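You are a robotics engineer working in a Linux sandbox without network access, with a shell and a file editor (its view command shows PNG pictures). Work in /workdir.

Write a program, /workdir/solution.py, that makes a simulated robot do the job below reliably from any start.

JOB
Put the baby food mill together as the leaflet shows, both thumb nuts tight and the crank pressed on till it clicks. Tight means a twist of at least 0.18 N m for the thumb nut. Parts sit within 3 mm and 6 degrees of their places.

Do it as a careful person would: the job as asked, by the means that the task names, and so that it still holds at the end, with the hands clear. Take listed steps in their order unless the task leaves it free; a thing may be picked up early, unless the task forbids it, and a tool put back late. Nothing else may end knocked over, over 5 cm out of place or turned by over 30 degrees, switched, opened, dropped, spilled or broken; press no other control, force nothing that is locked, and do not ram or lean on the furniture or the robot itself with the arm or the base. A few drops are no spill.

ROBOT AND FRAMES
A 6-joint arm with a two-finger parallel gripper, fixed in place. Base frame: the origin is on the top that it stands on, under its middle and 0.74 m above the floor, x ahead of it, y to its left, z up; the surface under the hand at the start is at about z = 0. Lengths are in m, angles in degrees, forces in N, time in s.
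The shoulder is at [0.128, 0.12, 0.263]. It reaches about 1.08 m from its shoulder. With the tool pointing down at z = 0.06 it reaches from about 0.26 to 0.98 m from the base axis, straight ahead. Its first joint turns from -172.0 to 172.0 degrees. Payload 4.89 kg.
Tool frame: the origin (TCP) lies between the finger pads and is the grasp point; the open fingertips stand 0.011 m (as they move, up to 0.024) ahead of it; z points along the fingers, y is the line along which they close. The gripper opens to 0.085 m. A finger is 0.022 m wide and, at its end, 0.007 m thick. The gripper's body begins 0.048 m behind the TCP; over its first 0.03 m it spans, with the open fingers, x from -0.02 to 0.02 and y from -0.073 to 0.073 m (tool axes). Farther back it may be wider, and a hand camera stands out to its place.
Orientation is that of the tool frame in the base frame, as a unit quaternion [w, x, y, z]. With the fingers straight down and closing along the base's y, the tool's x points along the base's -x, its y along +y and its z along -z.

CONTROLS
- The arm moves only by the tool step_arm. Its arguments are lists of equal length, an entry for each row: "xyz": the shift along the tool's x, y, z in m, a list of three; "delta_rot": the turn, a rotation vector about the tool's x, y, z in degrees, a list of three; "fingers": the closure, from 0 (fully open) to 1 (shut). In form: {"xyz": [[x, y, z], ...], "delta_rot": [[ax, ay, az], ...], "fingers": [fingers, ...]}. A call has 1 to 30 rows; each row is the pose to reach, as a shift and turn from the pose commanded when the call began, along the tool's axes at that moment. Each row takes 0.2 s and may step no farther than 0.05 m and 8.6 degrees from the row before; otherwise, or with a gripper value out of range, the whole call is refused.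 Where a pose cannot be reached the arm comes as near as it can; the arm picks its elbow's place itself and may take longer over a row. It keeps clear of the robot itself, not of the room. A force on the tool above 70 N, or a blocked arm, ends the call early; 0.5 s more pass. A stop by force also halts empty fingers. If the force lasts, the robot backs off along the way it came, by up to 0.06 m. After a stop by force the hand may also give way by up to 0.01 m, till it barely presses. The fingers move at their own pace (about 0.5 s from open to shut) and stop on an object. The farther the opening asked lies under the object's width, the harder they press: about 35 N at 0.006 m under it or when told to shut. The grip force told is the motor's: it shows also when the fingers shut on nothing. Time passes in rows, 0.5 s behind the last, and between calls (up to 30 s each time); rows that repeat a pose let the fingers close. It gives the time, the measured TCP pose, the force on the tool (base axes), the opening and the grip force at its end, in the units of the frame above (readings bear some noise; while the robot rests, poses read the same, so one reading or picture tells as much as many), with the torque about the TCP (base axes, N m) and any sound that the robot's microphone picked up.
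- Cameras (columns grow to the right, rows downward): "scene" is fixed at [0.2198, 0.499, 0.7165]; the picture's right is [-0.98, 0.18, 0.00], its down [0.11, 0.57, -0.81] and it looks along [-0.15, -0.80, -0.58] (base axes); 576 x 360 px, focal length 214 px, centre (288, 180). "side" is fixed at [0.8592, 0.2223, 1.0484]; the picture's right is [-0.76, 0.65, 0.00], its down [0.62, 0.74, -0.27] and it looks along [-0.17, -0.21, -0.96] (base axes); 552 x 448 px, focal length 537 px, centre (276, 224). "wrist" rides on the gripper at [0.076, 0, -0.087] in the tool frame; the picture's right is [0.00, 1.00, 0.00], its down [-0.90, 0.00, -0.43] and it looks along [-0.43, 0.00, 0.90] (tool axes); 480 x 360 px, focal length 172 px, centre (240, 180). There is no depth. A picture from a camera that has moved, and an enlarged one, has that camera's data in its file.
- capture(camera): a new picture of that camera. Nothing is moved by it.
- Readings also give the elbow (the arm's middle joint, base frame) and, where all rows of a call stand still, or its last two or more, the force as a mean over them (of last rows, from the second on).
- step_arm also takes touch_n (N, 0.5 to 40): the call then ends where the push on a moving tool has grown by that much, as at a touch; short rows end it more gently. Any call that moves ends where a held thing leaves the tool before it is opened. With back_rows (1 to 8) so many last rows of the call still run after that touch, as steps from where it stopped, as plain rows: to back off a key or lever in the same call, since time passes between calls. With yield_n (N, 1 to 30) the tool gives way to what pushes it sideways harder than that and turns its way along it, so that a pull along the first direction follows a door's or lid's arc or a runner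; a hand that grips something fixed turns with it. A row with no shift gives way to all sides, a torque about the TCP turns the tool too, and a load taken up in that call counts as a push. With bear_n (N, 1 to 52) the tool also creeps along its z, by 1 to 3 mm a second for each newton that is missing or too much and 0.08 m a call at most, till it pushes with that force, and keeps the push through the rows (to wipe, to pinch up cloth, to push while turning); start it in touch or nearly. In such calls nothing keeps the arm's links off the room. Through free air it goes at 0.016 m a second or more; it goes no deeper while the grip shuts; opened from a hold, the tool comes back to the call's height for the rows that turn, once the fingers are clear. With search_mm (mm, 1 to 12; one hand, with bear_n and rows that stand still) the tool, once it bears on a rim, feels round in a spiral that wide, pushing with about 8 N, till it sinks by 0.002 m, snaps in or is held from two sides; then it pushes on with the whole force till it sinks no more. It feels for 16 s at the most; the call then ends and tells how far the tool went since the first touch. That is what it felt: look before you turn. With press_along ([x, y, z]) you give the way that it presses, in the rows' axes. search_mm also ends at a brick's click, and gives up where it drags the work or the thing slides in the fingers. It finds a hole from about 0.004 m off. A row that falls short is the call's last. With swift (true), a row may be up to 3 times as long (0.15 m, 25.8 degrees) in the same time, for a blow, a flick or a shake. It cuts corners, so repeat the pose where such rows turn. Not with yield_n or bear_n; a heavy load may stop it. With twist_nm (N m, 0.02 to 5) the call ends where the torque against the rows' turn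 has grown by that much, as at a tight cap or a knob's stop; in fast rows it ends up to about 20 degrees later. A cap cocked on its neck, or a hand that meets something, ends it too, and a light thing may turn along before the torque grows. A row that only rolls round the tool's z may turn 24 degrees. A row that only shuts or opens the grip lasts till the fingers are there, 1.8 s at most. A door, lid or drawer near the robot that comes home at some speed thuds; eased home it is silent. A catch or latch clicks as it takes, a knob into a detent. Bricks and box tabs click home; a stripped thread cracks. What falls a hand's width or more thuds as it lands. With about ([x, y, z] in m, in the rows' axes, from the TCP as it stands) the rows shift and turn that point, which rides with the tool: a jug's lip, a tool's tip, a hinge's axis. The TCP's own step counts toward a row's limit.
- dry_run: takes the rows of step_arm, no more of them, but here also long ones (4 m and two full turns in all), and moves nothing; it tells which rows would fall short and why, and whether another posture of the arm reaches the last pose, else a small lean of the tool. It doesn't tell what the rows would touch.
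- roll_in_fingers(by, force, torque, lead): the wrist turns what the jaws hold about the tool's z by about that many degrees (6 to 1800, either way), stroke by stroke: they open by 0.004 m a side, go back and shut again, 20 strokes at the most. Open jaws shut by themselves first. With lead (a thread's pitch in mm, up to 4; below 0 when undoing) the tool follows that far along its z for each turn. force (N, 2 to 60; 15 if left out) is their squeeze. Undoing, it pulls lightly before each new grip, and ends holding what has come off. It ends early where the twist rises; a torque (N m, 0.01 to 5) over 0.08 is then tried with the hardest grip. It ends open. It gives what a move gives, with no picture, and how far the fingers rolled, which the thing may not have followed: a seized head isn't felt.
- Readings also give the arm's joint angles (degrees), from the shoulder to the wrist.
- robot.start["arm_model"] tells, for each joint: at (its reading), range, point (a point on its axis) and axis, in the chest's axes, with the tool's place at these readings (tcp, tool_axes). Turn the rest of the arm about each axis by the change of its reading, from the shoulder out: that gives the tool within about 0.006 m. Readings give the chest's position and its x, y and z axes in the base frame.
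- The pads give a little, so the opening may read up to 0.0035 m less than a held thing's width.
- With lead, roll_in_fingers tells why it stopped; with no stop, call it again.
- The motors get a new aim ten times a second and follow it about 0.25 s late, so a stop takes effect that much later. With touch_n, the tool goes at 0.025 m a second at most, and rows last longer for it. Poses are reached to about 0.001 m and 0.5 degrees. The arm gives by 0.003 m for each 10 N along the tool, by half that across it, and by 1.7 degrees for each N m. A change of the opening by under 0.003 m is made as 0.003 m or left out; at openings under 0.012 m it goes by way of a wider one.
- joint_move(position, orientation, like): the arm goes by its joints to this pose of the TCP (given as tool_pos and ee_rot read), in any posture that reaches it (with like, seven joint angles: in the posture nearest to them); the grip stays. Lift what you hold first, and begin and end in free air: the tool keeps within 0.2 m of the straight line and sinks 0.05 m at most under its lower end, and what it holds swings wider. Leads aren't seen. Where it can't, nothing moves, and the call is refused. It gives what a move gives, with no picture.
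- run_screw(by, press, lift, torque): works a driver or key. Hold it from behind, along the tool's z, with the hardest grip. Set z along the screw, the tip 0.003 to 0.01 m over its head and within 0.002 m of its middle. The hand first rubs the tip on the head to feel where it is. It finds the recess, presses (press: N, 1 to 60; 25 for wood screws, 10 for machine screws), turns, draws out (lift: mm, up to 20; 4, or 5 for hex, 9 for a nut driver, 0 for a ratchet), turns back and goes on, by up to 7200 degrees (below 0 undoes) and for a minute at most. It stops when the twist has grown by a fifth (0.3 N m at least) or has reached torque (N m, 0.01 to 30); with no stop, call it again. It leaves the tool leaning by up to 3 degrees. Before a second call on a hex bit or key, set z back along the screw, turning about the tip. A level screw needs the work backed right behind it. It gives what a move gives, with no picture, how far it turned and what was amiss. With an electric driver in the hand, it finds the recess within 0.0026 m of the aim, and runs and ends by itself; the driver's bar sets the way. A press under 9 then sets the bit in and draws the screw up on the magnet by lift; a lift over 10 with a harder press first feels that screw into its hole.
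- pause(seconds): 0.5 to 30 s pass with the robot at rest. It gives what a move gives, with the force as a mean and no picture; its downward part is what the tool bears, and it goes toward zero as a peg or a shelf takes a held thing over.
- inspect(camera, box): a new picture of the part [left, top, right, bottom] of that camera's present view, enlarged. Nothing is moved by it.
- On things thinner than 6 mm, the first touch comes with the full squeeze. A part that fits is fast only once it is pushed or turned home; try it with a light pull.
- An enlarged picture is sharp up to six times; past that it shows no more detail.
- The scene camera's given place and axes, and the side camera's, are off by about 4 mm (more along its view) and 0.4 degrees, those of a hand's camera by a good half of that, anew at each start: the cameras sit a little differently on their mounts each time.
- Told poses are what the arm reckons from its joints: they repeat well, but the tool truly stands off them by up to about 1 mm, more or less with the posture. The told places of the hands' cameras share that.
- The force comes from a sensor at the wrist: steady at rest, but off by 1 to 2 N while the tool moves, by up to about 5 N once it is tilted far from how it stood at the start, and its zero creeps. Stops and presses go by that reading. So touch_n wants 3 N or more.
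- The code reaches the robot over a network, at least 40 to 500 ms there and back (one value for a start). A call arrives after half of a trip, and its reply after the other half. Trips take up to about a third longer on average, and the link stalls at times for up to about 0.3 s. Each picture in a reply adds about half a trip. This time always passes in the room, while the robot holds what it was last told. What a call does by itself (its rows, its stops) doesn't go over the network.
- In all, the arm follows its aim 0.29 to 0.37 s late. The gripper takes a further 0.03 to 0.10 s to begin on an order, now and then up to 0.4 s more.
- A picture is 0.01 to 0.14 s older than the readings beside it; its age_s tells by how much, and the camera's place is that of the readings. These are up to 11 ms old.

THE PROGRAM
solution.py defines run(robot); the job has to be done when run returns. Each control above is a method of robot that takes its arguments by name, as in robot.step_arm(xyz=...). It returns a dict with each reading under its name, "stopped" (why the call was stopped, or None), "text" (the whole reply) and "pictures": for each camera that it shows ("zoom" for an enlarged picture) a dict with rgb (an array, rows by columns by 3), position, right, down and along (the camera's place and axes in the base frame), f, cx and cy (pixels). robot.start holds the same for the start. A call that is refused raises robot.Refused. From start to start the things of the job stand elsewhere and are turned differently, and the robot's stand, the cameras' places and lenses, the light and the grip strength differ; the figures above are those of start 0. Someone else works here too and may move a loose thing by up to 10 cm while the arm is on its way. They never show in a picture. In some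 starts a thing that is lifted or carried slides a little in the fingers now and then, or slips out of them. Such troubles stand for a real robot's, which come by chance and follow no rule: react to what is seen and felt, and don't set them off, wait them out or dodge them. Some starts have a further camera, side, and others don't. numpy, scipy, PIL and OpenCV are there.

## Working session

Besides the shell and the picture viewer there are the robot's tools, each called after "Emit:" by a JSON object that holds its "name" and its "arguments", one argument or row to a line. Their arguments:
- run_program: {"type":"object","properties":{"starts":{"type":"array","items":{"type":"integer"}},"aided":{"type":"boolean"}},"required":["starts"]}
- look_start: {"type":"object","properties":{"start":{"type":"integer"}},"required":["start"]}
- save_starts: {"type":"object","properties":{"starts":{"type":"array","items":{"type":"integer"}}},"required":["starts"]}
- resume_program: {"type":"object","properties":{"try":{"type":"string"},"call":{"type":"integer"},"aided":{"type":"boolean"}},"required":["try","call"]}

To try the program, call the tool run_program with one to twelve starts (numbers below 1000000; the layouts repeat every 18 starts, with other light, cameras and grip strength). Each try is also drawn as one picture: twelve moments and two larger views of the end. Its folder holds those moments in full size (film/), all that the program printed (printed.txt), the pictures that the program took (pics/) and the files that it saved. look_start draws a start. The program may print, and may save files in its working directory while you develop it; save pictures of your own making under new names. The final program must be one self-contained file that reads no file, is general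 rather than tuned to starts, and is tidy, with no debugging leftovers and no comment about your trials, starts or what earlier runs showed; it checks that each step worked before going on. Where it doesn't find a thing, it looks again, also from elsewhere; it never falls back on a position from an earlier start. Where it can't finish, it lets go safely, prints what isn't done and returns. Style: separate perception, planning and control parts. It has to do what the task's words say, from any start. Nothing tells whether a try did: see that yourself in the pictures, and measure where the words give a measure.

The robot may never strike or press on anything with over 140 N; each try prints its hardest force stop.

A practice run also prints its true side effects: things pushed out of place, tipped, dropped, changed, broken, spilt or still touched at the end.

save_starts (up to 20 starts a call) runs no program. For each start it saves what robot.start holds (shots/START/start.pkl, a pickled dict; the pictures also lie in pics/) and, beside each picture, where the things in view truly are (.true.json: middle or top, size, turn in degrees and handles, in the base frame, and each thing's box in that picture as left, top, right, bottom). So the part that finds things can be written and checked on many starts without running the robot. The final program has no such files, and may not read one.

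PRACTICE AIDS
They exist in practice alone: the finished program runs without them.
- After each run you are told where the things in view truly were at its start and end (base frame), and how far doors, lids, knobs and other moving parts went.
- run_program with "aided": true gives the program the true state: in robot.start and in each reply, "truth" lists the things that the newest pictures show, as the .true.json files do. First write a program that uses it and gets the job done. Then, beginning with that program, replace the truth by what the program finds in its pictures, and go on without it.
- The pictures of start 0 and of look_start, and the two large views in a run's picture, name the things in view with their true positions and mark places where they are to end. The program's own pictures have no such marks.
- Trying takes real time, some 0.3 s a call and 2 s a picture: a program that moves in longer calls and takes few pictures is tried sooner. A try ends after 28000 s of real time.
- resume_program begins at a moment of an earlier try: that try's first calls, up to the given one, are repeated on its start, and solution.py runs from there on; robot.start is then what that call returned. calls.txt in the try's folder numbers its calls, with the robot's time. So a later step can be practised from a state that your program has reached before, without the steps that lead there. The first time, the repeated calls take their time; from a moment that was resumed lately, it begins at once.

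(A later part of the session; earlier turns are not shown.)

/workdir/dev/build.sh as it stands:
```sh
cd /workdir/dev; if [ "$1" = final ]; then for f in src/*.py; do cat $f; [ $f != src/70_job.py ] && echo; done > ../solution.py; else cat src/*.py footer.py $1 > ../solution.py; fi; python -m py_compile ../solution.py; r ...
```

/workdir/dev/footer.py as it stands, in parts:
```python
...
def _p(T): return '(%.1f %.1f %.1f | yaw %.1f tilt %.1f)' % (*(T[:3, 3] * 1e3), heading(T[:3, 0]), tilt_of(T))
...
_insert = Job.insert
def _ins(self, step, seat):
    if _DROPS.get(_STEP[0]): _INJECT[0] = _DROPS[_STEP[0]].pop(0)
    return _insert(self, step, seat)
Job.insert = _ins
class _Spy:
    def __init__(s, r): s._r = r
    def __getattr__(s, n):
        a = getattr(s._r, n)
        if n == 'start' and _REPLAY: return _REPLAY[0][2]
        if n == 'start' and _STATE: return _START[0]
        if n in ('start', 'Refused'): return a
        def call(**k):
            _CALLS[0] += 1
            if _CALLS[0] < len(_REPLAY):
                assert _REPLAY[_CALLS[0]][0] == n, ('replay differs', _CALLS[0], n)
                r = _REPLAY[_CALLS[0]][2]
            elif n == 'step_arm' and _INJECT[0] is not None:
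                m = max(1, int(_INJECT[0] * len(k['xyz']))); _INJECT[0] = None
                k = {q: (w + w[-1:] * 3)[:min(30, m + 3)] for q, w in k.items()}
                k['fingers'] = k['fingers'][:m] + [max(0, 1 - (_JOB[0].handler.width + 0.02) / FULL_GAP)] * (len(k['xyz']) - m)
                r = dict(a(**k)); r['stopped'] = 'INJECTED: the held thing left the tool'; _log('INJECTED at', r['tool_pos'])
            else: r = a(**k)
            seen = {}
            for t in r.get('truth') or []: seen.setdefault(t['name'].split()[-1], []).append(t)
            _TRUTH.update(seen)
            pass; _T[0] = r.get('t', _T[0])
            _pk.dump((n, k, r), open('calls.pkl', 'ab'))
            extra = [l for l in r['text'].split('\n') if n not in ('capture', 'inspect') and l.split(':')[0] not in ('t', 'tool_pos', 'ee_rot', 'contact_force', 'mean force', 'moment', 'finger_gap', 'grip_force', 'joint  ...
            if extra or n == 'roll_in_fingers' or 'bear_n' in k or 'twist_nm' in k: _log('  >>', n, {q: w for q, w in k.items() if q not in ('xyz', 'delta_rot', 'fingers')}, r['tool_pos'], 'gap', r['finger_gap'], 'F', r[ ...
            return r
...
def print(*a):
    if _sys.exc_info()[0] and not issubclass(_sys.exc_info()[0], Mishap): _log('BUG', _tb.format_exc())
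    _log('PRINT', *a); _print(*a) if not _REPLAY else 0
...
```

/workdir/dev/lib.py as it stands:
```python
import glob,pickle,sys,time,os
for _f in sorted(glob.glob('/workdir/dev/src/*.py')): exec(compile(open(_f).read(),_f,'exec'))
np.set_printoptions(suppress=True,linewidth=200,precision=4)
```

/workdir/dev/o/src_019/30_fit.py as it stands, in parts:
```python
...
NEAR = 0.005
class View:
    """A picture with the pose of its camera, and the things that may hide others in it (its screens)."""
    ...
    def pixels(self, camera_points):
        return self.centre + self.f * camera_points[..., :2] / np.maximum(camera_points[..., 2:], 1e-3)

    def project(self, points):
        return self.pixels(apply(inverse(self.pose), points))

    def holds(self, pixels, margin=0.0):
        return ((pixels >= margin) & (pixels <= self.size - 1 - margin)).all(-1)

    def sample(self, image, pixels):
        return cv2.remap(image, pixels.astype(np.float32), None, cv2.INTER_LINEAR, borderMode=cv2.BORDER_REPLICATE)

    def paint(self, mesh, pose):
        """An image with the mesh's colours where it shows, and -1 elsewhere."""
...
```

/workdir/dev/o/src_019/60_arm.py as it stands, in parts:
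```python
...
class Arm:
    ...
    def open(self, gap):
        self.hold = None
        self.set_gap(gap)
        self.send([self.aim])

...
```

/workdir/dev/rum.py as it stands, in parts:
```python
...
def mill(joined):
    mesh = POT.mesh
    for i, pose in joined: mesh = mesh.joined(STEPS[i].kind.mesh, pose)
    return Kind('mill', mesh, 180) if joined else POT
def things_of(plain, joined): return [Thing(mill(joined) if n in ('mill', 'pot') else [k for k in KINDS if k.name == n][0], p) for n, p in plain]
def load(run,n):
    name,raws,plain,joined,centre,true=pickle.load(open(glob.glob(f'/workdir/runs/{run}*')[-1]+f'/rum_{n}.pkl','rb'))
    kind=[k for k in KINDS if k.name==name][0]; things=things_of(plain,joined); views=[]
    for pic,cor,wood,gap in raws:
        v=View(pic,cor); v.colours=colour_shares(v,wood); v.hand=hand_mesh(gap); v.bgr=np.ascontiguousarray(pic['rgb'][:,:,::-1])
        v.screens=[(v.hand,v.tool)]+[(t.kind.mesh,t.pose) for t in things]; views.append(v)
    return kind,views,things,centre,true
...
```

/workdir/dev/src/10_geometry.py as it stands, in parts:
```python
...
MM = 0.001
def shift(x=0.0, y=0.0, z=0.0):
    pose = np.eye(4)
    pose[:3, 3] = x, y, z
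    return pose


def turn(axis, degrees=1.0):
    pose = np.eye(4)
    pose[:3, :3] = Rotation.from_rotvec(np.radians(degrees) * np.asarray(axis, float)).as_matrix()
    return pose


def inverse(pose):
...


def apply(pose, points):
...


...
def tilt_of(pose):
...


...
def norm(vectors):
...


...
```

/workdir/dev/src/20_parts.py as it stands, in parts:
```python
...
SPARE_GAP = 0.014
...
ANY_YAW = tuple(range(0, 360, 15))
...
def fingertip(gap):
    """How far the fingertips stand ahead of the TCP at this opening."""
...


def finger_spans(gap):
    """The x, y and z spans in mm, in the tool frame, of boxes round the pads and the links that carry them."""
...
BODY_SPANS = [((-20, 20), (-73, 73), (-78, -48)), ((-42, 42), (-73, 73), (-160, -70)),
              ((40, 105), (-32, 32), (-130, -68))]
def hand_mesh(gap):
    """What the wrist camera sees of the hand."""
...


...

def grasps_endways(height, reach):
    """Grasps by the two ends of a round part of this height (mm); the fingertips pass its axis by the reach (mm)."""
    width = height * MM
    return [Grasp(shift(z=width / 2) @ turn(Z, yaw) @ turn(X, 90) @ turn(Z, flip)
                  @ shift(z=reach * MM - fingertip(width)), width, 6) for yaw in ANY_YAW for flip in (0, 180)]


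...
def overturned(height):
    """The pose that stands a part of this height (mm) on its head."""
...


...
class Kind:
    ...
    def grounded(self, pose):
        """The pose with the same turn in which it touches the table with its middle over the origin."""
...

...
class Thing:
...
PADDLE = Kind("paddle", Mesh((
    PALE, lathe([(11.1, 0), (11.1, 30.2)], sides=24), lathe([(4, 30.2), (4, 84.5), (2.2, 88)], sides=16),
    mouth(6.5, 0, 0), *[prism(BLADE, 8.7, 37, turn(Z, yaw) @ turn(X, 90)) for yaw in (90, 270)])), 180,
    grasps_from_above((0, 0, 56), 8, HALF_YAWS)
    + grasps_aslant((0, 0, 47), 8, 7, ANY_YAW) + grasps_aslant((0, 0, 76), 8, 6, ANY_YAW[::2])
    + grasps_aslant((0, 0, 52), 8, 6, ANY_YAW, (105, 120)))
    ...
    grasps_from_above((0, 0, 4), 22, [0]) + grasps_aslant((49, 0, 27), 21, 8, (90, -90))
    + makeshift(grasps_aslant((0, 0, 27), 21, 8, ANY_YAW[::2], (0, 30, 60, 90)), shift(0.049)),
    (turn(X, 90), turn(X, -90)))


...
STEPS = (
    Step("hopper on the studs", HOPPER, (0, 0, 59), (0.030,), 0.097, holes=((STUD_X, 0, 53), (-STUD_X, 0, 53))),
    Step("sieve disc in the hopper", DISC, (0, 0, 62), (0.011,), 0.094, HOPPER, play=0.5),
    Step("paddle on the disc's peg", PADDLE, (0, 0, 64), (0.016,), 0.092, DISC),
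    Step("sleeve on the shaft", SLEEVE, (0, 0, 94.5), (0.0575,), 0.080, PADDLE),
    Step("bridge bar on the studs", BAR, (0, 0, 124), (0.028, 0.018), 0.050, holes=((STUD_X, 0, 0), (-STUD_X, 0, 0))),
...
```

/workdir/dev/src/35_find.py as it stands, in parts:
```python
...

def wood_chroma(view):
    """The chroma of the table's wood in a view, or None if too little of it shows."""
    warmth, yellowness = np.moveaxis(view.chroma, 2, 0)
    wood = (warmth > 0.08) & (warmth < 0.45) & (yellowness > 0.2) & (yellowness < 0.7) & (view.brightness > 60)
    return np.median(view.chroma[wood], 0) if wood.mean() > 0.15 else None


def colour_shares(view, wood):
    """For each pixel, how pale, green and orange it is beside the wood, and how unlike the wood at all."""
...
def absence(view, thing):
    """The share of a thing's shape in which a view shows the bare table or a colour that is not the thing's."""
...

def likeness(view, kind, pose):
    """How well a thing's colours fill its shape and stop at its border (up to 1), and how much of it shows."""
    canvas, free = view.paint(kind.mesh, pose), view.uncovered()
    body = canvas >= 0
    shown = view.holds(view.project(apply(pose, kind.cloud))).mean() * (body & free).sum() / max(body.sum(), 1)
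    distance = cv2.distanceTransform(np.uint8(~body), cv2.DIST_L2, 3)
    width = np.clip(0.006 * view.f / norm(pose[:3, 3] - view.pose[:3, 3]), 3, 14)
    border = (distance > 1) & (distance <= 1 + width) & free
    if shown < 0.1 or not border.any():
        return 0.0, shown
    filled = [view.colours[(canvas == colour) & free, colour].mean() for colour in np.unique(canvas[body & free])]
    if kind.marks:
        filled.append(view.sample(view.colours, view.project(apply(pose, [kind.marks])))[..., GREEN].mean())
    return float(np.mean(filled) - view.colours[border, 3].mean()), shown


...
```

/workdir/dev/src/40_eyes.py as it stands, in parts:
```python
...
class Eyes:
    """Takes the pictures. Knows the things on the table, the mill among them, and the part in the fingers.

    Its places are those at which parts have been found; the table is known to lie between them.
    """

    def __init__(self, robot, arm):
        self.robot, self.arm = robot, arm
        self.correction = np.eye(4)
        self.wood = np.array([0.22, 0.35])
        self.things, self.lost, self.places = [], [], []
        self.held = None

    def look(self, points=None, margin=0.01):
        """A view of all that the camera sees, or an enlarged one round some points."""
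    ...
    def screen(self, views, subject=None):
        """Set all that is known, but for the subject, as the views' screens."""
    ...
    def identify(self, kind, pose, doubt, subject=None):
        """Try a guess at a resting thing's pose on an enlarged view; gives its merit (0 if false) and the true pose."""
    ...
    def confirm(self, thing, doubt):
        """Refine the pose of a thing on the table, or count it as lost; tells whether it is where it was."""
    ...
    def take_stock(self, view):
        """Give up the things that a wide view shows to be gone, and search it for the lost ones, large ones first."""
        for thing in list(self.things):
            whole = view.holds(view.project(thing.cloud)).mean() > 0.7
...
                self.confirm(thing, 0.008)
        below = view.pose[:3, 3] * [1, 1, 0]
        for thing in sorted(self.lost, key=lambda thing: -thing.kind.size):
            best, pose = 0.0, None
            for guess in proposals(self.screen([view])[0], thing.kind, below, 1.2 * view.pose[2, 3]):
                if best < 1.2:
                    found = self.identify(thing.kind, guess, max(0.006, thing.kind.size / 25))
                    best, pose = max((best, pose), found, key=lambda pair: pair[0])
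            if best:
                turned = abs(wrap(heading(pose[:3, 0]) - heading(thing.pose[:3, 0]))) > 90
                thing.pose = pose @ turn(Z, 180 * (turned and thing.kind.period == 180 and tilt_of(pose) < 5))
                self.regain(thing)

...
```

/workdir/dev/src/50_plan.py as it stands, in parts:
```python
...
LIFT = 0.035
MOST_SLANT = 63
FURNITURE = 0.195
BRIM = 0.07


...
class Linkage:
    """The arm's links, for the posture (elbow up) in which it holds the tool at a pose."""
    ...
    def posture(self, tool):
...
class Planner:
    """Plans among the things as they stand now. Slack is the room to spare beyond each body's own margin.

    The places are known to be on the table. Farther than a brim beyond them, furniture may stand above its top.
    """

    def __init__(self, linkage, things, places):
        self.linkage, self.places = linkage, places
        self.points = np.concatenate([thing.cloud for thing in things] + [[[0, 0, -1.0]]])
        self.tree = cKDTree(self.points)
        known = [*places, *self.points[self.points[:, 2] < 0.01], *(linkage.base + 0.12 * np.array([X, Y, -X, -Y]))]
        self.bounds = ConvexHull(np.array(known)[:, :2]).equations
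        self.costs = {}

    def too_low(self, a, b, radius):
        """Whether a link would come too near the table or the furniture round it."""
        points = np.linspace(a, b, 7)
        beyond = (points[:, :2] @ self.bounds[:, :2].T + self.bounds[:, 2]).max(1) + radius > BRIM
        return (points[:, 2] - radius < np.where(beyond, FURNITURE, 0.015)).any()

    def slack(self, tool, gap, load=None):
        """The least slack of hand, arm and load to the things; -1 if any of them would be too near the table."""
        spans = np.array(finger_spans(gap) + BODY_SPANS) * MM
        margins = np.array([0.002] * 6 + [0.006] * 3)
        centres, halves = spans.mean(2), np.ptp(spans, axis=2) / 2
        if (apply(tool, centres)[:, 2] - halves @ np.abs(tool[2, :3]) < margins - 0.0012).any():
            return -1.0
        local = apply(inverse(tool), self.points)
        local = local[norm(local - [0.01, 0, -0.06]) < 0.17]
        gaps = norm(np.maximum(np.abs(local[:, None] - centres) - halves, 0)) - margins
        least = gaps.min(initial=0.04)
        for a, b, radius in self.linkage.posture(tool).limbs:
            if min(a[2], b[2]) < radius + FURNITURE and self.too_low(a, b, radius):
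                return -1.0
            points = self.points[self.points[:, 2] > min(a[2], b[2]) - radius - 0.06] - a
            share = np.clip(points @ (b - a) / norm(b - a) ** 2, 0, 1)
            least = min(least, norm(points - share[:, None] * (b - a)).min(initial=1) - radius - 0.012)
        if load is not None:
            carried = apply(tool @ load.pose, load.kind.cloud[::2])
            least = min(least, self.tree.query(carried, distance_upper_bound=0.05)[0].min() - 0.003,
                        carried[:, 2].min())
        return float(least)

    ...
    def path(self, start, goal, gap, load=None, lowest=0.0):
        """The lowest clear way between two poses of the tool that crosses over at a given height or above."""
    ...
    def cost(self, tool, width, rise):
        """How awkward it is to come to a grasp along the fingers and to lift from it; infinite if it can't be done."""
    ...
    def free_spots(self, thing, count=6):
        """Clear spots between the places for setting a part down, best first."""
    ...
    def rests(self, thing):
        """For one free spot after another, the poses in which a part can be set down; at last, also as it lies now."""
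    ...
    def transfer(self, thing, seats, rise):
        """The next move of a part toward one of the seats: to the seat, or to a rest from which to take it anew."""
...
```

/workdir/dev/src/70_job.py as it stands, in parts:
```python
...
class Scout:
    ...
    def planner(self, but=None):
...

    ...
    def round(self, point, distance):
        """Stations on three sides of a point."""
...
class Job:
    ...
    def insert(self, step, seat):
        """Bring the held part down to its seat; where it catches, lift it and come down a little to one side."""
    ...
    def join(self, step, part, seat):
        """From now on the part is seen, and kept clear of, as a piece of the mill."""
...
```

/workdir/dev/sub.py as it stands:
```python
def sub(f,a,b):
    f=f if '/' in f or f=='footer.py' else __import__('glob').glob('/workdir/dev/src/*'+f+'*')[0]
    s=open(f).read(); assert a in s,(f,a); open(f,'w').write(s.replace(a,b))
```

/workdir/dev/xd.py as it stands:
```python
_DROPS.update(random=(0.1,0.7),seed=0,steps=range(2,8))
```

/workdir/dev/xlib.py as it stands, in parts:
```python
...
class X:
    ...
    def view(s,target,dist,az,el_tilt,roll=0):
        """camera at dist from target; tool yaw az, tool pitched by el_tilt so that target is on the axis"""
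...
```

View /workdir/dev/a.png

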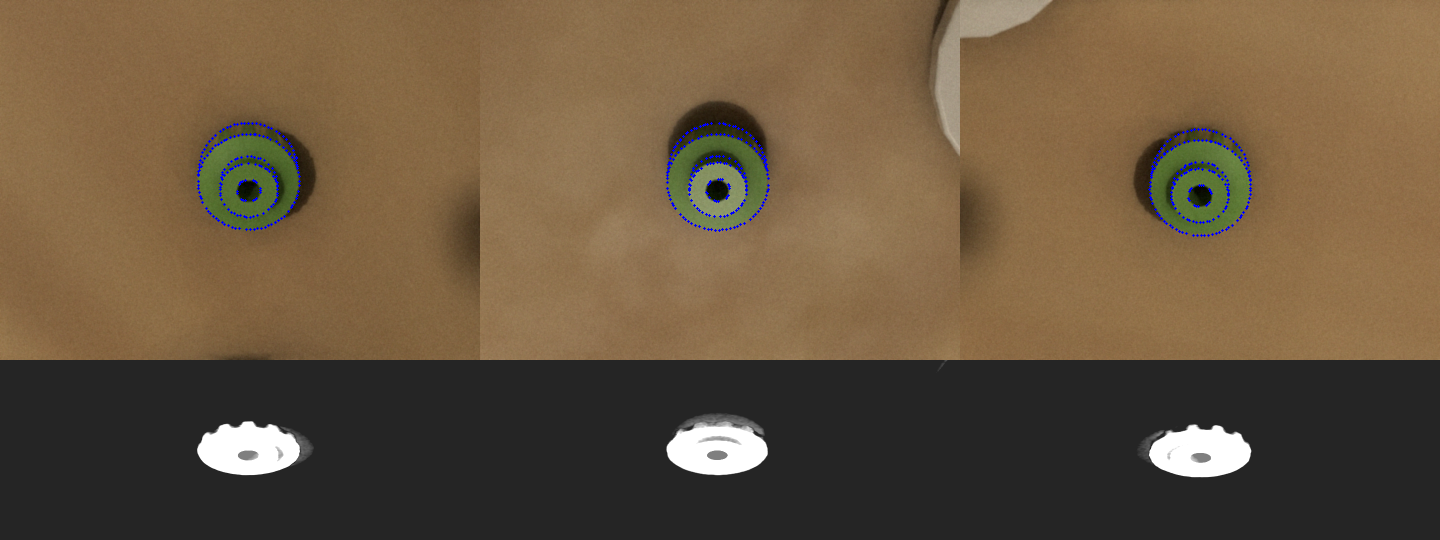

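```bash
cd /workdir/dev && cat > t21.py <<'E'
from rum import *
from rum import _p
run,n,k=sys.argv[1],sys.argv[2],int(sys.argv[3])
kind,views,things,centre,true=load(run,n)
st=pickle.load(open(glob.glob('/workdir/runs/%s*'%run)[-1]+'/state_%d.pkl'%k,'rb')); L=Linkage(st[1]); places=[c*[1,1,0] for c in st[7]]
t=Thing(kind,shift(.580,-.145)@overturned(16)); places.append(t.middle*[1,1,0])
P=Planner(L,things,places); print([(x.kind.name,np.round(x.middle*1e3)) for x in things]); S=P.free_spots(t); print(np.round(S,3))
for s in S:
    out=[]
    for way in kind.rests:
        C=np.array([[P.cost(shift(*s)@turn(Z,y)@way@g.tool,g.width,LIFT) for g in kind.grasps] for y in range(0,360,30)])
        out.append(np.isfinite(C).any(0))
    print(np.round(s,3),[int(o.sum()) for o in out],'up&side',int((out[0]&out[1]).sum()),'side&head',int((out[2]&out[1]).sum()))
E
python t21.py 025_start2 380 5
```

```text
[('leaflet', array([ 329., -149.,  131.])), ('mill', array([583.,  28.,  75.])), ('thumb nut', array([ 880., -307.,    8.])), ('crank', array([730., -24.,  11.]))]
[[ 0.734 -0.197  0.   ]
 [ 0.707 -0.276  0.   ]
 [ 0.786 -0.142  0.   ]
 [ 0.762 -0.252  0.   ]
 [ 0.675 -0.21   0.   ]
 [ 0.798 -0.201  0.   ]]
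[ 0.734 -0.197  0.   ] [180, 26, 180] up&side 0 side&head 0
[ 0.707 -0.276  0.   ] [192, 26, 192] up&side 0 side&head 0
[ 0.786 -0.142  0.   ] [192, 26, 192] up&side 0 side&head 0
[ 0.762 -0.252  0.   ] [168, 22, 168] up&side 0 side&head 0
[ 0.675 -0.21   0.   ] [192, 26, 192] up&side 0 side&head 0
[ 0.798 -0.201  0.   ] [168, 22, 168] up&side 0 side&head 0
```

```bash
cd /workdir/dev && cat >> t21.py <<'E'
s=S[0]
for gi,g in enumerate(kind.grasps):
    a=[180-tilt_of(w@g.tool) for w in kind.rests]
    if max(a[:2])<63:
        row=[]
        for w in kind.rests[:2]:
            r=[]
            for y in range(0,360,30):
                tool=shift(*s)@turn(Z,y)@w@g.tool; q=L.posture(tool); sl=P.slack(tool,g.width+SPARE_GAP)
                spans = np.array(finger_spans(g.width+SPARE_GAP) + BODY_SPANS) * MM;  centres, halves = spans.mean(2), np.ptp(spans, axis=2) / 2
                low=(apply(tool, centres)[:, 2] - halves @ np.abs(tool[2, :3])).min()
                r.append('ok' if np.isfinite(P.cost(tool,g.width,LIFT)) else 'T' if low<.0008 else 'F' if sl==-1 else 's' if sl<0 else 'k')
            row.append(''.join(x[0] for x in r)+' low %.4f'%low)
        if 'T' not in ''.join(row): print(gi,_p(g.tool),np.round(a),row)
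E
python t21.py 025_start2 380 5 | tail -n +14 | head -30
```

```text
181 (0 10 29 y90 t150) [ 30.  60. 150.] ['osssFoookooo low 0.0042', 'FFFFFFsFFFFF low 0.0032']
182 (0 13 27 y-90 t135) [ 45.  45. 135.] ['sssFFFFokFFF low 0.0035', 'FFFFFFFFFFFF low 0.0010']
183 (0 13 27 y90 t135) [ 45.  45. 135.] ['FFFFFFFFFFFF low 0.0010', 'FokFFFsssFFF low 0.0035']
184 (0 14 24 y-90 t120) [ 60.  30. 120.] ['sFFFFFFFFFFF low 0.0037', 'ookoooosssFo low 0.0038']
```

```bash
cd /workdir/dev && cat > t22.py <<'E'
from lib import *
def calls(run):
    f=open(glob.glob('/workdir/runs/%s*'%run)[-1]+'/calls.pkl','rb'); out=[('start',{},pickle.load(f))]
    while True:
        try: out.append(pickle.load(f))
        except EOFError: return out
def wides(run,most=60):
    V=[]
    for n,k,r in calls(run)[:most]:
        if n=='capture':
            p=r['pictures']['wrist']; v=View(p,np.eye(4)); w=wood_chroma(v); v.colours=colour_shares(v,w if w is not None else np.array([.22,.35])); v.bgr=np.ascontiguousarray(p['rgb'][:,:,::-1]); v.hand=hand_mesh(.085); V.append(v)
    return V
if __name__=='__main__':
    rows=[]
    for run in sys.argv[1:]:
        V=wides(run)[:4]; 
        while len(V)<4: V.append(V[-1])
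        rows.append(np.hstack([v.bgr for v in V])); rows.append(np.hstack([cv2.cvtColor(np.uint8(255*v.colours[:,:,3]),cv2.COLOR_GRAY2BGR) for v in V]))
    cv2.imwrite('a.png',cv2.resize(np.vstack(rows),None,fx=.8,fy=.8,interpolation=cv2.INTER_AREA))
E
python t22.py 025_start2 024_start7
```

```text
(no output)
```

View /workdir/dev/a.png

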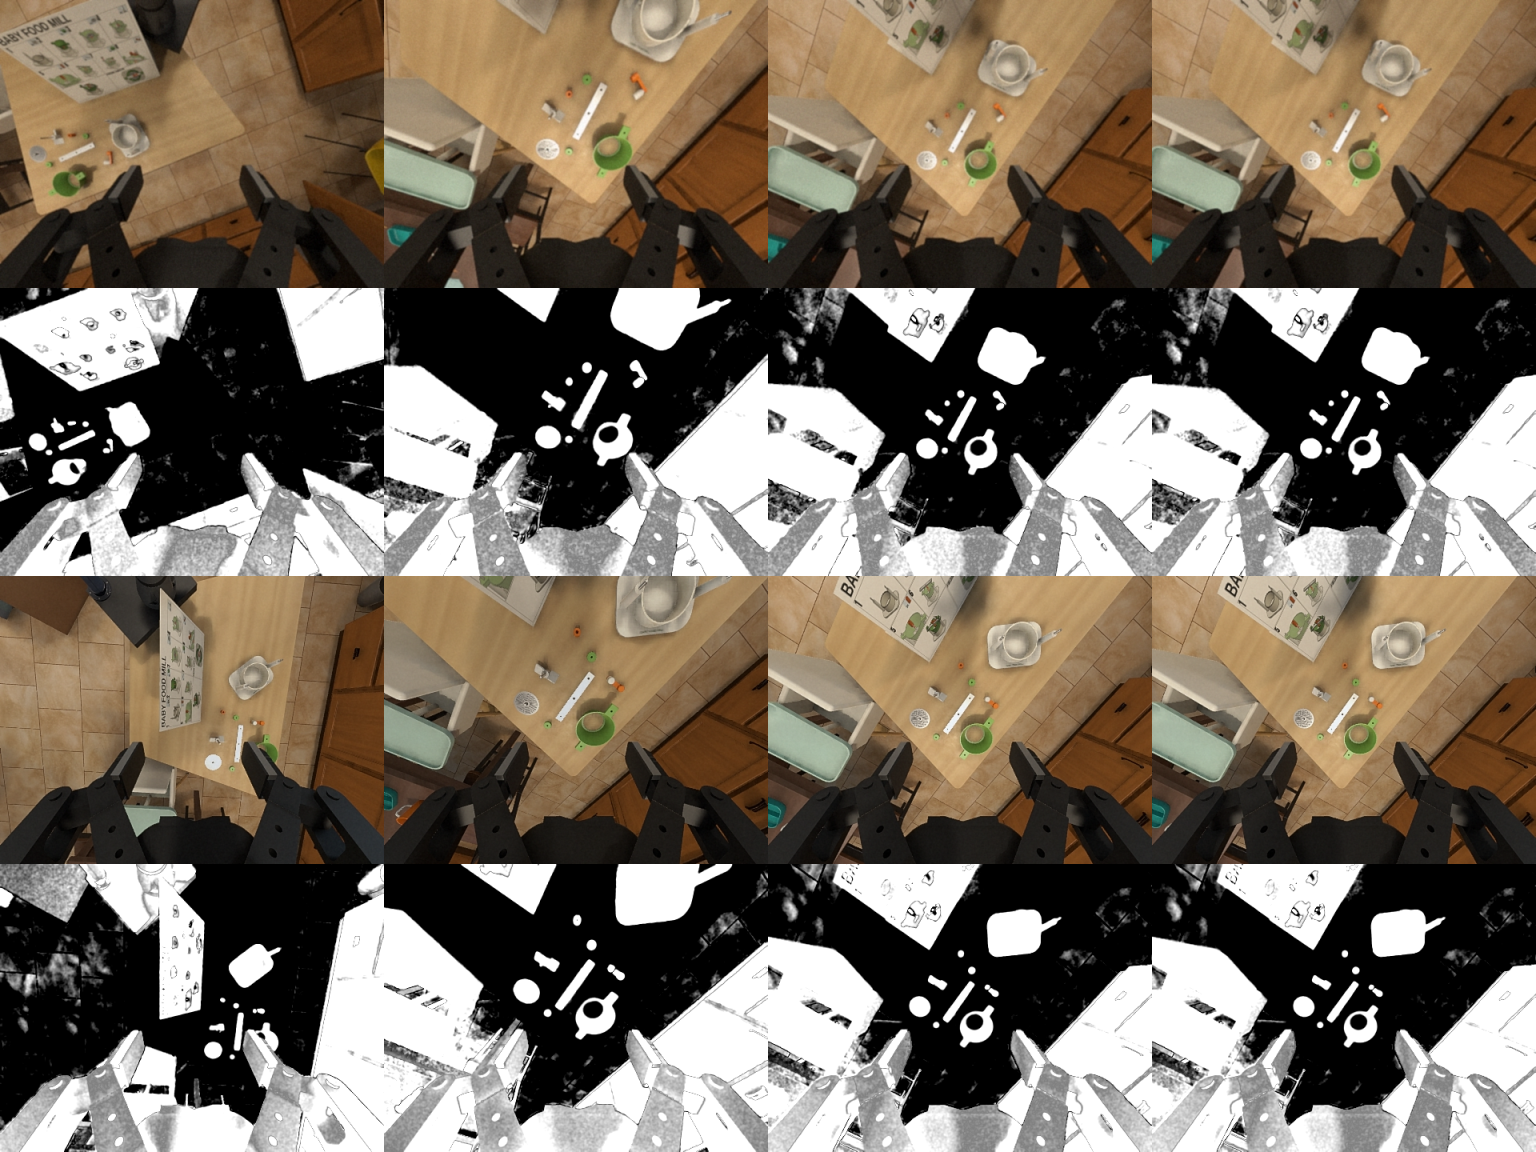

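```bash
cd /workdir/runs && for d in 0*; do [ -f $d/log.txt ] && grep -H "left the tool" $d/log.txt | grep -v INJECTED | grep ">>" | cut -c1-150; done; for d in 0*; do [ -f $d/printed.txt ] && grep -H "slipped" $d/printed.txt | grep -v "02[345]_"; done
```

```text
009_start0/log.txt:[65 108s]   >> step_arm {} [0.6998, -0.1276, 0.2646] gap 0.0 F [-0.8, 0.0, 0.0] M [0.01, -0.12, -0.01] heard: thud / stopped in row
019_start4/log.txt:[203 466s]   >> step_arm {} [0.7905, -0.118, 0.1693] gap 0.0 F [0.5, -0.5, 0.5] M [0.08, 0.07, 0.04] heard: thud / stopped in row 9
025_start16/log.txt:[51 77s]   >> step_arm {} [0.6633, 0.0056, 0.1681] gap 0.0 F [-0.4, 3.3, 0.1] M [-0.47, -0.08, 0.04] stopped in row 7: the held th
019_start4/printed.txt:second thumb nut tight: the part slipped out of the fingers
020_start2/printed.txt:hopper on the studs: the part slipped out of the fingers
020_start2/printed.txt:sieve disc in the hopper: the part slipped out of the fingers
020_start2/printed.txt:paddle on the disc's peg: the part slipped out of the fingers
020_start5/printed.txt:hopper on the studs: the part slipped out of the fingers
020_start5/printed.txt:sieve disc in the hopper: the part slipped out of the fingers
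022_start10/printed.txt:paddle on the disc's peg: the part slipped out of the fingers
022_start2/printed.txt:paddle on the disc's peg: the part slipped out of the fingers
022_start2/printed.txt:sleeve on the shaft: the part slipped out of the fingers
022_start2/printed.txt:bridge bar on the studs: the part slipped out of the fingers
022_start2/printed.txt:first thumb nut tight: the part slipped out of the fingers
022_start2/printed.txt:second thumb nut tight: the part slipped out of the fingers
022_start2/printed.txt:crank pressed on: the part slipped out of the fingers
022_start7/printed.txt:paddle on the disc's peg: the part slipped out of the fingers
022_start7/printed.txt:sleeve on the shaft: the part slipped out of the fingers
```

```bash
cd /workdir/dev && python - <<'E'
from sub import sub
sub('find','''def likeness(view, kind, pose):''','''def low_space():
    """Points that fill the space in the arm's reach, from the table's top up to the height of furniture."""
    line = np.arange(-1.2, 1.2, GRAIN)
    points = np.array(np.meshgrid(line, line, np.arange(FURNITURE, 0, -GRAIN))).reshape(3, -1).T
    return points[norm(points) < 1.2]


def not_seen_through(view, points):
    """Those of the points behind which a view does not show the bare table or the floor."""
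    bare = (view.colours[:, :, 3] < 0.3) & (view.paint(view.hand, view.tool) < 0)
    bare = np.pad(cv2.erode(np.uint8(bare), np.ones((5, 5))), 1)
    seen = apply(inverse(view.pose), points)
    columns, rows = np.clip(view.pixels(seen) + 1.5, 0, view.size + 1).astype(int).T
    return points[(bare[rows, columns] == 0) | (seen[:, 2] < NEAR)]


def likeness(view, kind, pose):''')
sub('find','''

def wood_chroma''','''
FURNITURE = 0.175
GRAIN = 0.025


def wood_chroma''')
sub('eyes','''    Its places are those at which parts have been found; the table is known to lie between them.
''','''    The table lies between the places at which parts have been found. Furniture may stand in the unseen space.
''')
sub('eyes','''        self.held = None

    def look''','''        self.unseen = low_space()
        self.held = None

    def look''')
sub('eyes','''        for thing in list(self.things):
            whole = view.holds(view.project(thing.cloud)).mean() > 0.7
            if whole and absence(self.screen([view], thing)[0], thing) > 0.3:
                self.confirm(thing, 0.008)
''','''        self.unseen = not_seen_through(view, self.unseen)
        strays = any(thing.kind.grasps for thing in self.lost)
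        for thing in list(self.things):
            if view.shows(thing.cloud) and (thing.kind.grasps or not strays):
                if absence(self.screen([view], thing)[0], thing) > 0.3:
                    self.confirm(thing, 0.008)
''')
sub('eyes','''            best, pose = 0.0, None
            for guess in proposals''','''            best, pose = 0.0, None
            if not thing.kind.grasps and view.shows(thing.cloud):
                best, pose = self.identify(thing.kind, thing.pose, 0.012, thing)
            for guess in proposals''')
sub('fit','''    def sample(self''','''    def shows(self, points):
        """Whether most of the points lie in the picture."""
        return self.holds(self.project(points)).mean() > 0.7

    def sample(self''')
sub('plan','''FURNITURE = 0.195
BRIM = 0.07
''','''BRIM = 0.07
''')
sub('plan','''    The places are known to be on the table. Farther than a brim beyond them, furniture may stand above its top.''',
'''    The places are known to be on the table. Farther than a brim beyond them, unseen space counts as furniture.''')
sub('plan','things, places):','things, places, unseen):')
sub('plan','''        self.bounds = ConvexHull(np.array(known)[:, :2]).equations
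''','''        bounds = ConvexHull(np.array(known)[:, :2]).equations
        self.furniture = cKDTree(unseen[(unseen[:, :2] @ bounds[:, :2].T + bounds[:, 2]).max(1) > BRIM])
''')
sub('plan','''        points = np.linspace(a, b, 7)
        beyond = (points[:, :2] @ self.bounds[:, :2].T + self.bounds[:, 2]).max(1) + radius > BRIM
        return (points[:, 2] - radius < np.where(beyond, FURNITURE, 0.015)).any()
''','''        lowest = min(a[2], b[2]) - radius
        if lowest > FURNITURE + GRAIN:
            return False
        gaps = self.furniture.query(np.linspace(a, b, 9), distance_upper_bound=radius + GRAIN)[0]
        return lowest < 0.015 or np.isfinite(gaps).any()
''')
sub('plan','if min(a[2], b[2]) < radius + FURNITURE and self.too_low(a, b, radius):','if self.too_low(a, b, radius):')
sub('job','''        return Planner(self.linkage, [thing for thing in self.eyes.things if thing is not but], self.eyes.places)''',
'''        things = [thing for thing in self.eyes.things if thing is not but]
        return Planner(self.linkage, things, self.eyes.places, self.eyes.unseen)''')
E
sh build.sh xd.py; cat > t23.py <<'E'
from t22 import *
ims=[]
for run in sys.argv[1:]:
    U=low_space(); V=wides(run,40)
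    for v in V: U=not_seen_through(v,U)
    im=np.zeros((100,100),np.float32); np.maximum.at(im,tuple(np.round((1.2-U[:,:2])/GRAIN).astype(int).T),U[:,2]); im=cv2.resize(np.uint8(im[:60]/FURNITURE*255),None,fx=5,fy=5,interpolation=0); cv2.putText(im,'%s %d'%(run,len(V)),(5,15),0,.5,128); ims.append(im)
cv2.imwrite('a.png',np.vstack([np.hstack(ims[i:i+3]) for i in range(0,len(ims),3)]))
E
python t23.py 025_start2 024_start7 024_start12 025_start16 023_start10 023_start11
```

```text
(no output)
```

View /workdir/dev/a.png

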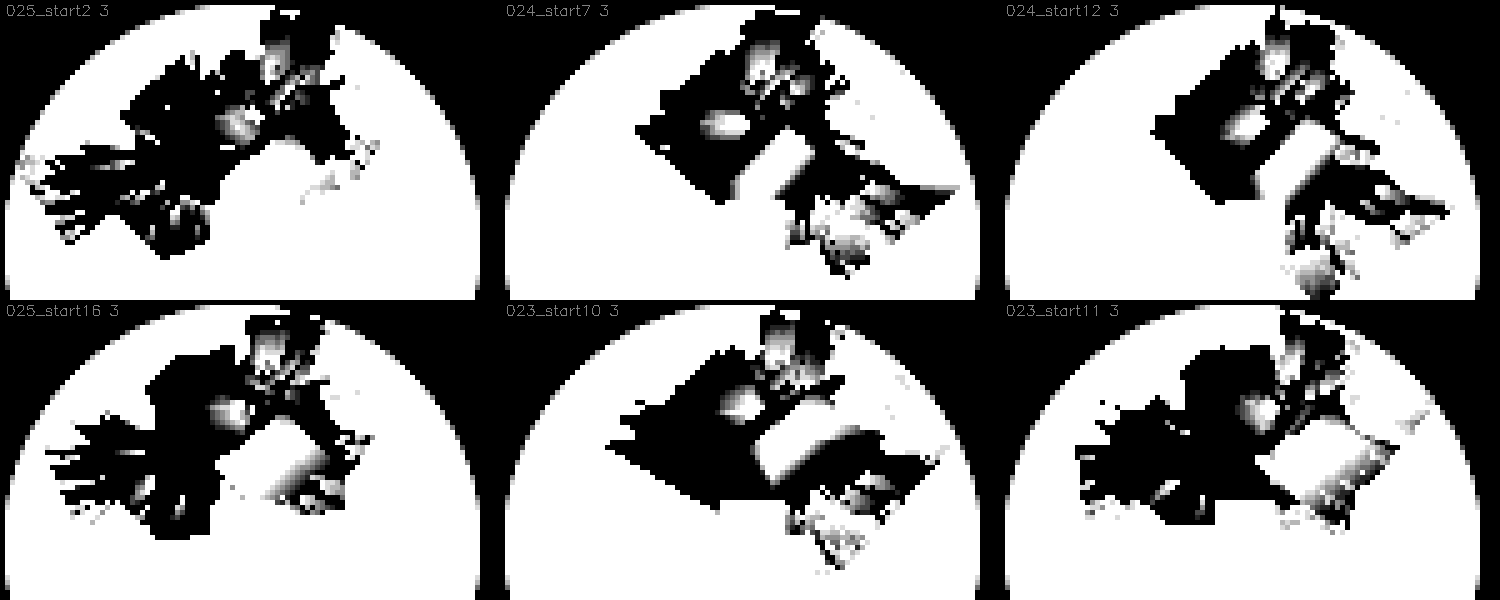

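```bash
cd /workdir/dev && cat > t24.py <<'E'
# stress: python t24.py RUN step n [near]
from t22 import *
from rum import things_of,_p
def scene(run,k):
    st=pickle.load(open(glob.glob('/workdir/runs/%s*'%run)[-1]+'/state_%d.pkl'%k,'rb')); L=Linkage(st[1]); places=[c*[1,1,0] for c in st[7]]
    U=low_space()
    for v in wides(run,st[0]+30): U=not_seen_through(v,U)
    things=things_of(st[4],st[6]); return L,things,places,U
def chain(L,things,places,U,t,step,mill):
    seats=[mill.pose@shift(*np.array(step.seat)*MM)@turn(Z,y) for y in step.yaws]; out=[]; pose=t.pose
    for i in range(6):
        m=Planner(L,things,places+[t.middle*[1,1,0]],U).transfer(Thing(t.kind,pose),seats,step.clear)
        if not m: return out+['NO']
        out.append('t%.0f/%.0f'%(tilt_of(m.goal),180-tilt_of(m.start@m.grasp.tool))); pose=m.goal
        if m.final: return out
    return out+['LOOP']
if __name__=='__main__':
  g=np.random.default_rng(1)
  for run in sys.argv[3:]:
    for k in map(int,sys.argv[1]):
        L,things,places,U=scene(run,k); step=STEPS[k]; kind=step.kind; mill=[x for x in things if x.kind.name in('mill','pot')][0]
        part=min([x for x in things if x.kind is kind],key=lambda x:norm(x.middle-mill.middle)); things.remove(part)
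        rests=list(kind.rests[1:]) or [kind.grounded(turn(X,99.4))]
        if kind is PADDLE: rests=[kind.grounded(turn(X,99.4))]
        for i in range(int(sys.argv[2])):
            while True:
                c=part.middle+(mill.middle-part.middle)*g.uniform(0,1.1)+g.normal(0,.06,3); t=Thing(kind,shift(*c[:2])@turn(Z,g.uniform(0,360))@rests[i%len(rests)])
                d=min(cKDTree(x.cloud).query(t.cloud)[0].min() for x in things)
                loc=apply(inverse(mill.pose),t.middle)
                if d>.003 and not(abs(loc[0])<.1 and abs(loc[1])<.075): break
            t0=time.time(); r=chain(L,things,places,U,t,step,mill); print(run,kind.name,_p(t.pose),'gap %.0f mill %.0f'%(d*1e3,cKDTree(mill.cloud).query(t.cloud)[0].min()*1e3),r,'%.0fs'%(time.time()-t0),flush=True)
E
(python t24.py 235 4 025_start2 > o/a.txt 2>&1 &  python t24.py 2357 3 024_start12 > o/b.txt 2>&1; wait); cat o/a.txt o/b.txt
```

```text
025_start2 paddle (655 -117 18 y112 t99) gap 8 mill 45 ['t0/39', 't0/0'] 5s
025_start2 paddle (597 -90 18 y69 t99) gap 9 mill 9 ['t0/54', 't0/0'] 4s
025_start2 paddle (799 -309 18 y-148 t99) gap 8 mill 225 ['t99/24', 't0/54', 't0/0'] 14s
025_start2 paddle (805 -289 18 y-41 t99) gap 24 mill 263 ['t99/9', 't0/54', 't0/0'] 13s
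025_start2 sleeve (663 -219 10 y114 t90) gap 13 mill 150 ['t90/0', 't0/60', 't0/0'] 7s
025_start2 sleeve (493 -100 10 y-99 t90) gap 48 mill 48 ['NO'] 1s
025_start2 sleeve (596 -125 10 y-109 t90) gap 24 mill 24 ['t0/60', 't0/0'] 5s
025_start2 sleeve (628 -216 10 y164 t90) gap 10 mill 114 ['t0/30', 't0/0'] 5s
025_start2 thumb nut (701 -143 14 y161 t90) gap 74 mill 106 ['t0/30', 't0/0'] 7s
025_start2 thumb nut (572 -167 16 y113 t180) gap 72 mill 72 ['t90/60', 't0/30', 't0/0'] 17s
025_start2 thumb nut (503 -96 14 y-172 t90) gap 26 mill 26 ['NO'] 1s
025_start2 thumb nut (651 -63 16 y-4 t180) gap 21 mill 21 ['t90/30', 't0/30', 't0/0'] 16s
024_start12 paddle (666 -136 18 y112 t99) gap 8 mill 24 ['t0/39', 't0/0'] 3s
024_start12 paddle (627 -181 18 y94 t99) gap 4 mill 41 ['t99/24', 't0/54', 't0/0'] 13s
024_start12 paddle (703 -120 18 y-65 t99) gap 19 mill 27 ['NO'] 1s
024_start12 sleeve (643 -129 9 y170 t90) gap 9 mill 9 ['t90/45', 't0/30', 't0/0'] 8s
024_start12 sleeve (696 -107 10 y-59 t90) gap 38 mill 38 ['t0/30', 't0/0'] 4s
024_start12 sleeve (654 -101 10 y-13 t90) gap 13 mill 13 ['t90/15', 't0/30', 't0/0'] 7s
024_start12 thumb nut (710 -225 14 y-148 t90) gap 75 mill 134 ['t90/15', 't0/60', 't0/0'] 14s
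024_start12 thumb nut (693 -254 16 y-41 t180) gap 43 mill 152 ['t180/0', 't90/30', 't90/0', 't0/60', 't0/0'] 38s
024_start12 thumb nut (671 -265 14 y114 t90) gap 45 mill 152 ['t0/30', 't0/0'] 14s
024_start12 crank (697 -123 11 y88 t90) gap 27 mill 27 ['t90/30', 't0/45', 't0/0'] 10s
024_start12 crank (766 -94 11 y164 t90) gap 44 mill 44 ['NO'] 0s
024_start12 crank (754 -146 11 y161 t90) gap 51 mill 51 ['t0/45', 't0/0'] 5s
```

```bash
cd /workdir/dev && python - <<'E'
from sub import sub
sub('parts','''def grasps_endways(height, reach):''','''def grasps_endways(height, reach, yaws=ANY_YAW):''')
sub('parts','''                  @ shift(z=reach * MM - fingertip(width)), width, 6) for yaw in ANY_YAW for flip in (0, 180)]''',
'''                  @ shift(z=reach * MM - fingertip(width)), width, 6) for yaw in yaws for flip in (0, 180)]''')
sub('parts','''(0, 30, 60, 90)), shift(0.049)),
''','''(0, 30, 60, 90)), shift(0.049))
    + grasps_endways(20, 5, range(-30, 211, 15)),
''')
sub('footer.py','''    if _DROPS.get(_STEP[0]): _INJECT[0] = _DROPS[_STEP[0]].pop(0)
    return _insert(self, step, seat)
Job.insert = _ins
''','''    if _DROPS.get(_STEP[0]):
        f = _DROPS[_STEP[0]].pop(0)
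        if f <= 1: _INJECT[0] = f
        else: _LATER[0] = f - 1
    return _insert(self, step, seat)
Job.insert = _ins
_LATER = [None]; _sight = Job.sight; _G = np.random.default_rng(5)
def _si(self, *a):
    _sight(self, *a)
    if _LATER[0] is not None: _INJECT[0], _LATER[0] = _LATER[0], None
Job.sight = _si
''')
sub('footer.py','''                k['fingers'] = k['fingers'][:m]''','''                d = _G.normal(0, .003, 3) * [1, 1, 0]; k['xyz'] = k['xyz'][:m - 1] + [(np.array(k['xyz'][m - 1]) + d).tolist()] * (len(k['xyz']) - m + 1); k['delta_rot'] = k['delta_rot'][:m - 1] + [k['delta_rot'][m - 1]] * (len(k['xyz']) - m + 1)
                k['fingers'] = k['fingers'][:m]''')
E
python - <<'E'
import sys; sys.path.insert(0,'/workdir/dev')
import os; os.system('sh /workdir/dev/build.sh')
from lib import *
for g in grasps_endways(20,5,range(-30,211,30))[::2]: print(np.round(g.tool[:3,2],2), np.round(g.tool[:3,3]*1e3))
E
```

```text
[-0.5  -0.87  0.  ] [10. 17. 10.]
[ 0. -1.  0.] [ 0. 19. 10.]
[ 0.5  -0.87  0.  ] [-10.  17.  10.]
[ 0.87 -0.5   0.  ] [-17.  10.  10.]
[ 1. -0.  0.] [-19.   0.  10.]
[0.87 0.5  0.  ] [-17. -10.  10.]
[0.5  0.87 0.  ] [-10. -17.  10.]
[0. 1. 0.] [ -0. -19.  10.]
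[-0.5   0.87  0.  ] [ 10. -17.  10.]
```

```bash
cd /workdir/dev && echo "_DROPS.update(random=(1.05,2.0),seed=0,steps=range(0,8)); ATTEMPTS=6" > xd.py; sh build.sh xd.py
```

```text
(no output)
```

Emit:
{"name": "run_program", "arguments": {
  "starts": [16,0,5],
  "aided": true
}}

```text
start 16: the program ran to its end; ended at 967 s after 391 calls; force stops 0; side effects: none; picture: runs/026_start16/film.png
truly, at the start (base frame, m): food mill pot middle [0.638, 0.066, 0.071], turned 69.0 degrees; mill hopper middle [0.963, -0.132, 0.033], turned 127.0 degrees; sieve disc middle [0.858, -0.34, 0.009], turned -89.0 degrees; mill paddle middle [0.74, -0.263, 0.044], turned 41.0 degrees; pressure sleeve middle [0.751, -0.149, 0.015], turned -86.0 degrees; bridge bar middle [0.841, -0.177, 0.004], turned 135.0 degrees; thumb nut middle [0.705, -0.125, 0.008], turned -57.0 degrees; thumb nut middle [0.951, -0.283, 0.008], turned -53.0 degrees; mill crank middle [0.812, -0.049, 0.011], turned -99.0 degrees; food mill leaflet middle [0.434, -0.123, 0.133], turned 132.0 degrees
truly, at the end (base frame, m): food mill pot middle [0.638, 0.066, 0.071], turned 69.0 degrees; mill hopper middle [0.639, 0.065, 0.092], turned -111.0 degrees; sieve disc middle [0.639, 0.065, 0.071], turned 5.0 degrees; mill paddle middle [0.639, 0.065, 0.108], turned 69.0 degrees; pressure sleeve middle [0.751, -0.149, 0.015], turned -86.0 degrees; bridge bar middle [0.841, -0.177, 0.004], turned 135.0 degrees; thumb nut middle [0.705, -0.125, 0.008], turned -57.0 degrees; thumb nut middle [0.951, -0.283, 0.008], turned -53.0 degrees; mill crank middle [0.812, -0.049, 0.011], turned -99.0 degrees
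hopper on the studs: the hopper is not where it was
hopper on the studs: the part slipped out of the fingers
hopper on the studs: the hopper is not where it was
sieve disc in the hopper: the part slipped out of the fingers
paddle on the disc's peg: the part slipped out of the fingers
paddle on the disc's peg: row 1 steps farther than a row can; nothing moved
paddle on the disc's peg: row 1 steps farther than a row can; nothing moved
paddle on the disc's peg: row 1 steps farther than a row can; nothing moved
paddle on the disc's peg: row 1 steps farther than a row can; nothing moved
paddle on the disc's peg: row 1 steps farther than a row can; nothing moved
Not done: paddle on the disc's peg, sleeve on the shaft, bridge bar on the studs, first thumb nut tight, second thumb nut tight, crank pressed on

start 0: the program ran to its end; ended at 1100 s after 432 calls; force stops 0; side effects: none; picture: runs/026_start0/film.png
truly, at the start (base frame, m): food mill pot middle [0.627, 0.085, 0.071], turned 140.0 degrees; mill hopper middle [0.923, -0.068, 0.033], turned 134.0 degrees; sieve disc middle [0.847, -0.315, 0.009], turned -174.0 degrees; mill paddle middle [0.706, -0.223, 0.044], turned 37.0 degrees; pressure sleeve middle [0.81, -0.209, 0.015], turned 146.0 degrees; bridge bar middle [0.806, -0.141, 0.004], turned 135.0 degrees; thumb nut middle [0.664, -0.108, 0.008], turned 122.0 degrees; thumb nut middle [0.903, -0.233, 0.008], turned -45.0 degrees; mill crank middle [0.793, 0.006, 0.02], turned -137.0 degrees; food mill leaflet middle [0.383, -0.076, 0.133], turned 146.0 degrees
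truly, at the end (base frame, m): food mill pot middle [0.627, 0.085, 0.071], turned 140.0 degrees; mill hopper middle [0.627, 0.086, 0.092], turned 140.0 degrees; sieve disc middle [0.626, 0.085, 0.071], turned -138.0 degrees; mill paddle middle [0.647, 0.118, 0.107], turned 145.0 degrees; pressure sleeve middle [0.81, -0.209, 0.015], turned 146.0 degrees; bridge bar middle [0.806, -0.141, 0.004], turned 135.0 degrees; thumb nut middle [0.664, -0.108, 0.008], turned 122.0 degrees; thumb nut middle [0.903, -0.233, 0.008], turned -45.0 degrees; mill crank middle [0.793, 0.006, 0.02], turned -137.0 degrees
hopper on the studs: the part slipped out of the fingers
hopper on the studs: the hopper is not where it was
hopper on the studs: the hopper is not where it was
sieve disc in the hopper: the part slipped out of the fingers
paddle on the disc's peg: the part slipped out of the fingers
paddle on the disc's peg: the paddle is not to be seen
paddle on the disc's peg: the paddle is not to be seen
paddle on the disc's peg: the paddle is not to be seen
paddle on the disc's peg: the paddle is not to be seen
paddle on the disc's peg: the paddle is not to be seen
Not done: paddle on the disc's peg, sleeve on the shaft, bridge bar on the studs, first thumb nut tight, second thumb nut tight, crank pressed on

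start 5: the program ran to its end; ended at 755 s after 340 calls; force stops 0; side effects: none; picture: runs/026_start5/film.png
truly, at the start (base frame, m): food mill pot middle [0.641, 0.059, 0.071], turned 26.0 degrees; mill hopper middle [0.967, -0.129, 0.033], turned 136.0 degrees; sieve disc middle [0.855, -0.348, 0.009], turned -152.0 degrees; mill paddle middle [0.761, -0.262, 0.044], turned 54.0 degrees; pressure sleeve middle [0.748, -0.183, 0.015], turned -165.0 degrees; bridge bar middle [0.836, -0.18, 0.004], turned 133.0 degrees; thumb nut middle [0.667, -0.185, 0.008], turned -175.0 degrees; thumb nut middle [0.947, -0.272, 0.008], turned -54.0 degrees; mill crank middle [0.825, -0.043, 0.02], turned -121.0 degrees; food mill leaflet middle [0.5, -0.241, 0.133], turned 134.0 degrees
truly, at the end (base frame, m): food mill pot middle [0.64, 0.061, 0.071], turned 25.0 degrees; mill hopper middle [0.637, 0.063, 0.094], turned -155.0 degrees; sieve disc middle [0.625, 0.071, 0.057], turned -128.0 degrees; mill paddle middle [0.761, -0.262, 0.044], turned 54.0 degrees; pressure sleeve middle [0.748, -0.183, 0.015], turned -165.0 degrees; bridge bar middle [0.836, -0.18, 0.004], turned 133.0 degrees; thumb nut middle [0.667, -0.185, 0.008], turned -175.0 degrees; thumb nut middle [0.947, -0.272, 0.008], turned -54.0 degrees; mill crank middle [0.825, -0.043, 0.02], turned -121.0 degrees
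hopper on the studs: the hopper is not where it was
hopper on the studs: the part slipped out of the fingers
sieve disc in the hopper: the part slipped out of the fingers
sieve disc in the hopper: the sieve disc is not to be seen
sieve disc in the hopper: the sieve disc is not to be seen
sieve disc in the hopper: the sieve disc is not to be seen
sieve disc in the hopper: the sieve disc is not to be seen
sieve disc in the hopper: the sieve disc is not to be seen
Not done: sieve disc in the hopper, paddle on the disc's peg, sleeve on the shaft, bridge bar on the studs, first thumb nut tight, second thumb nut tight, crank pressed on
```

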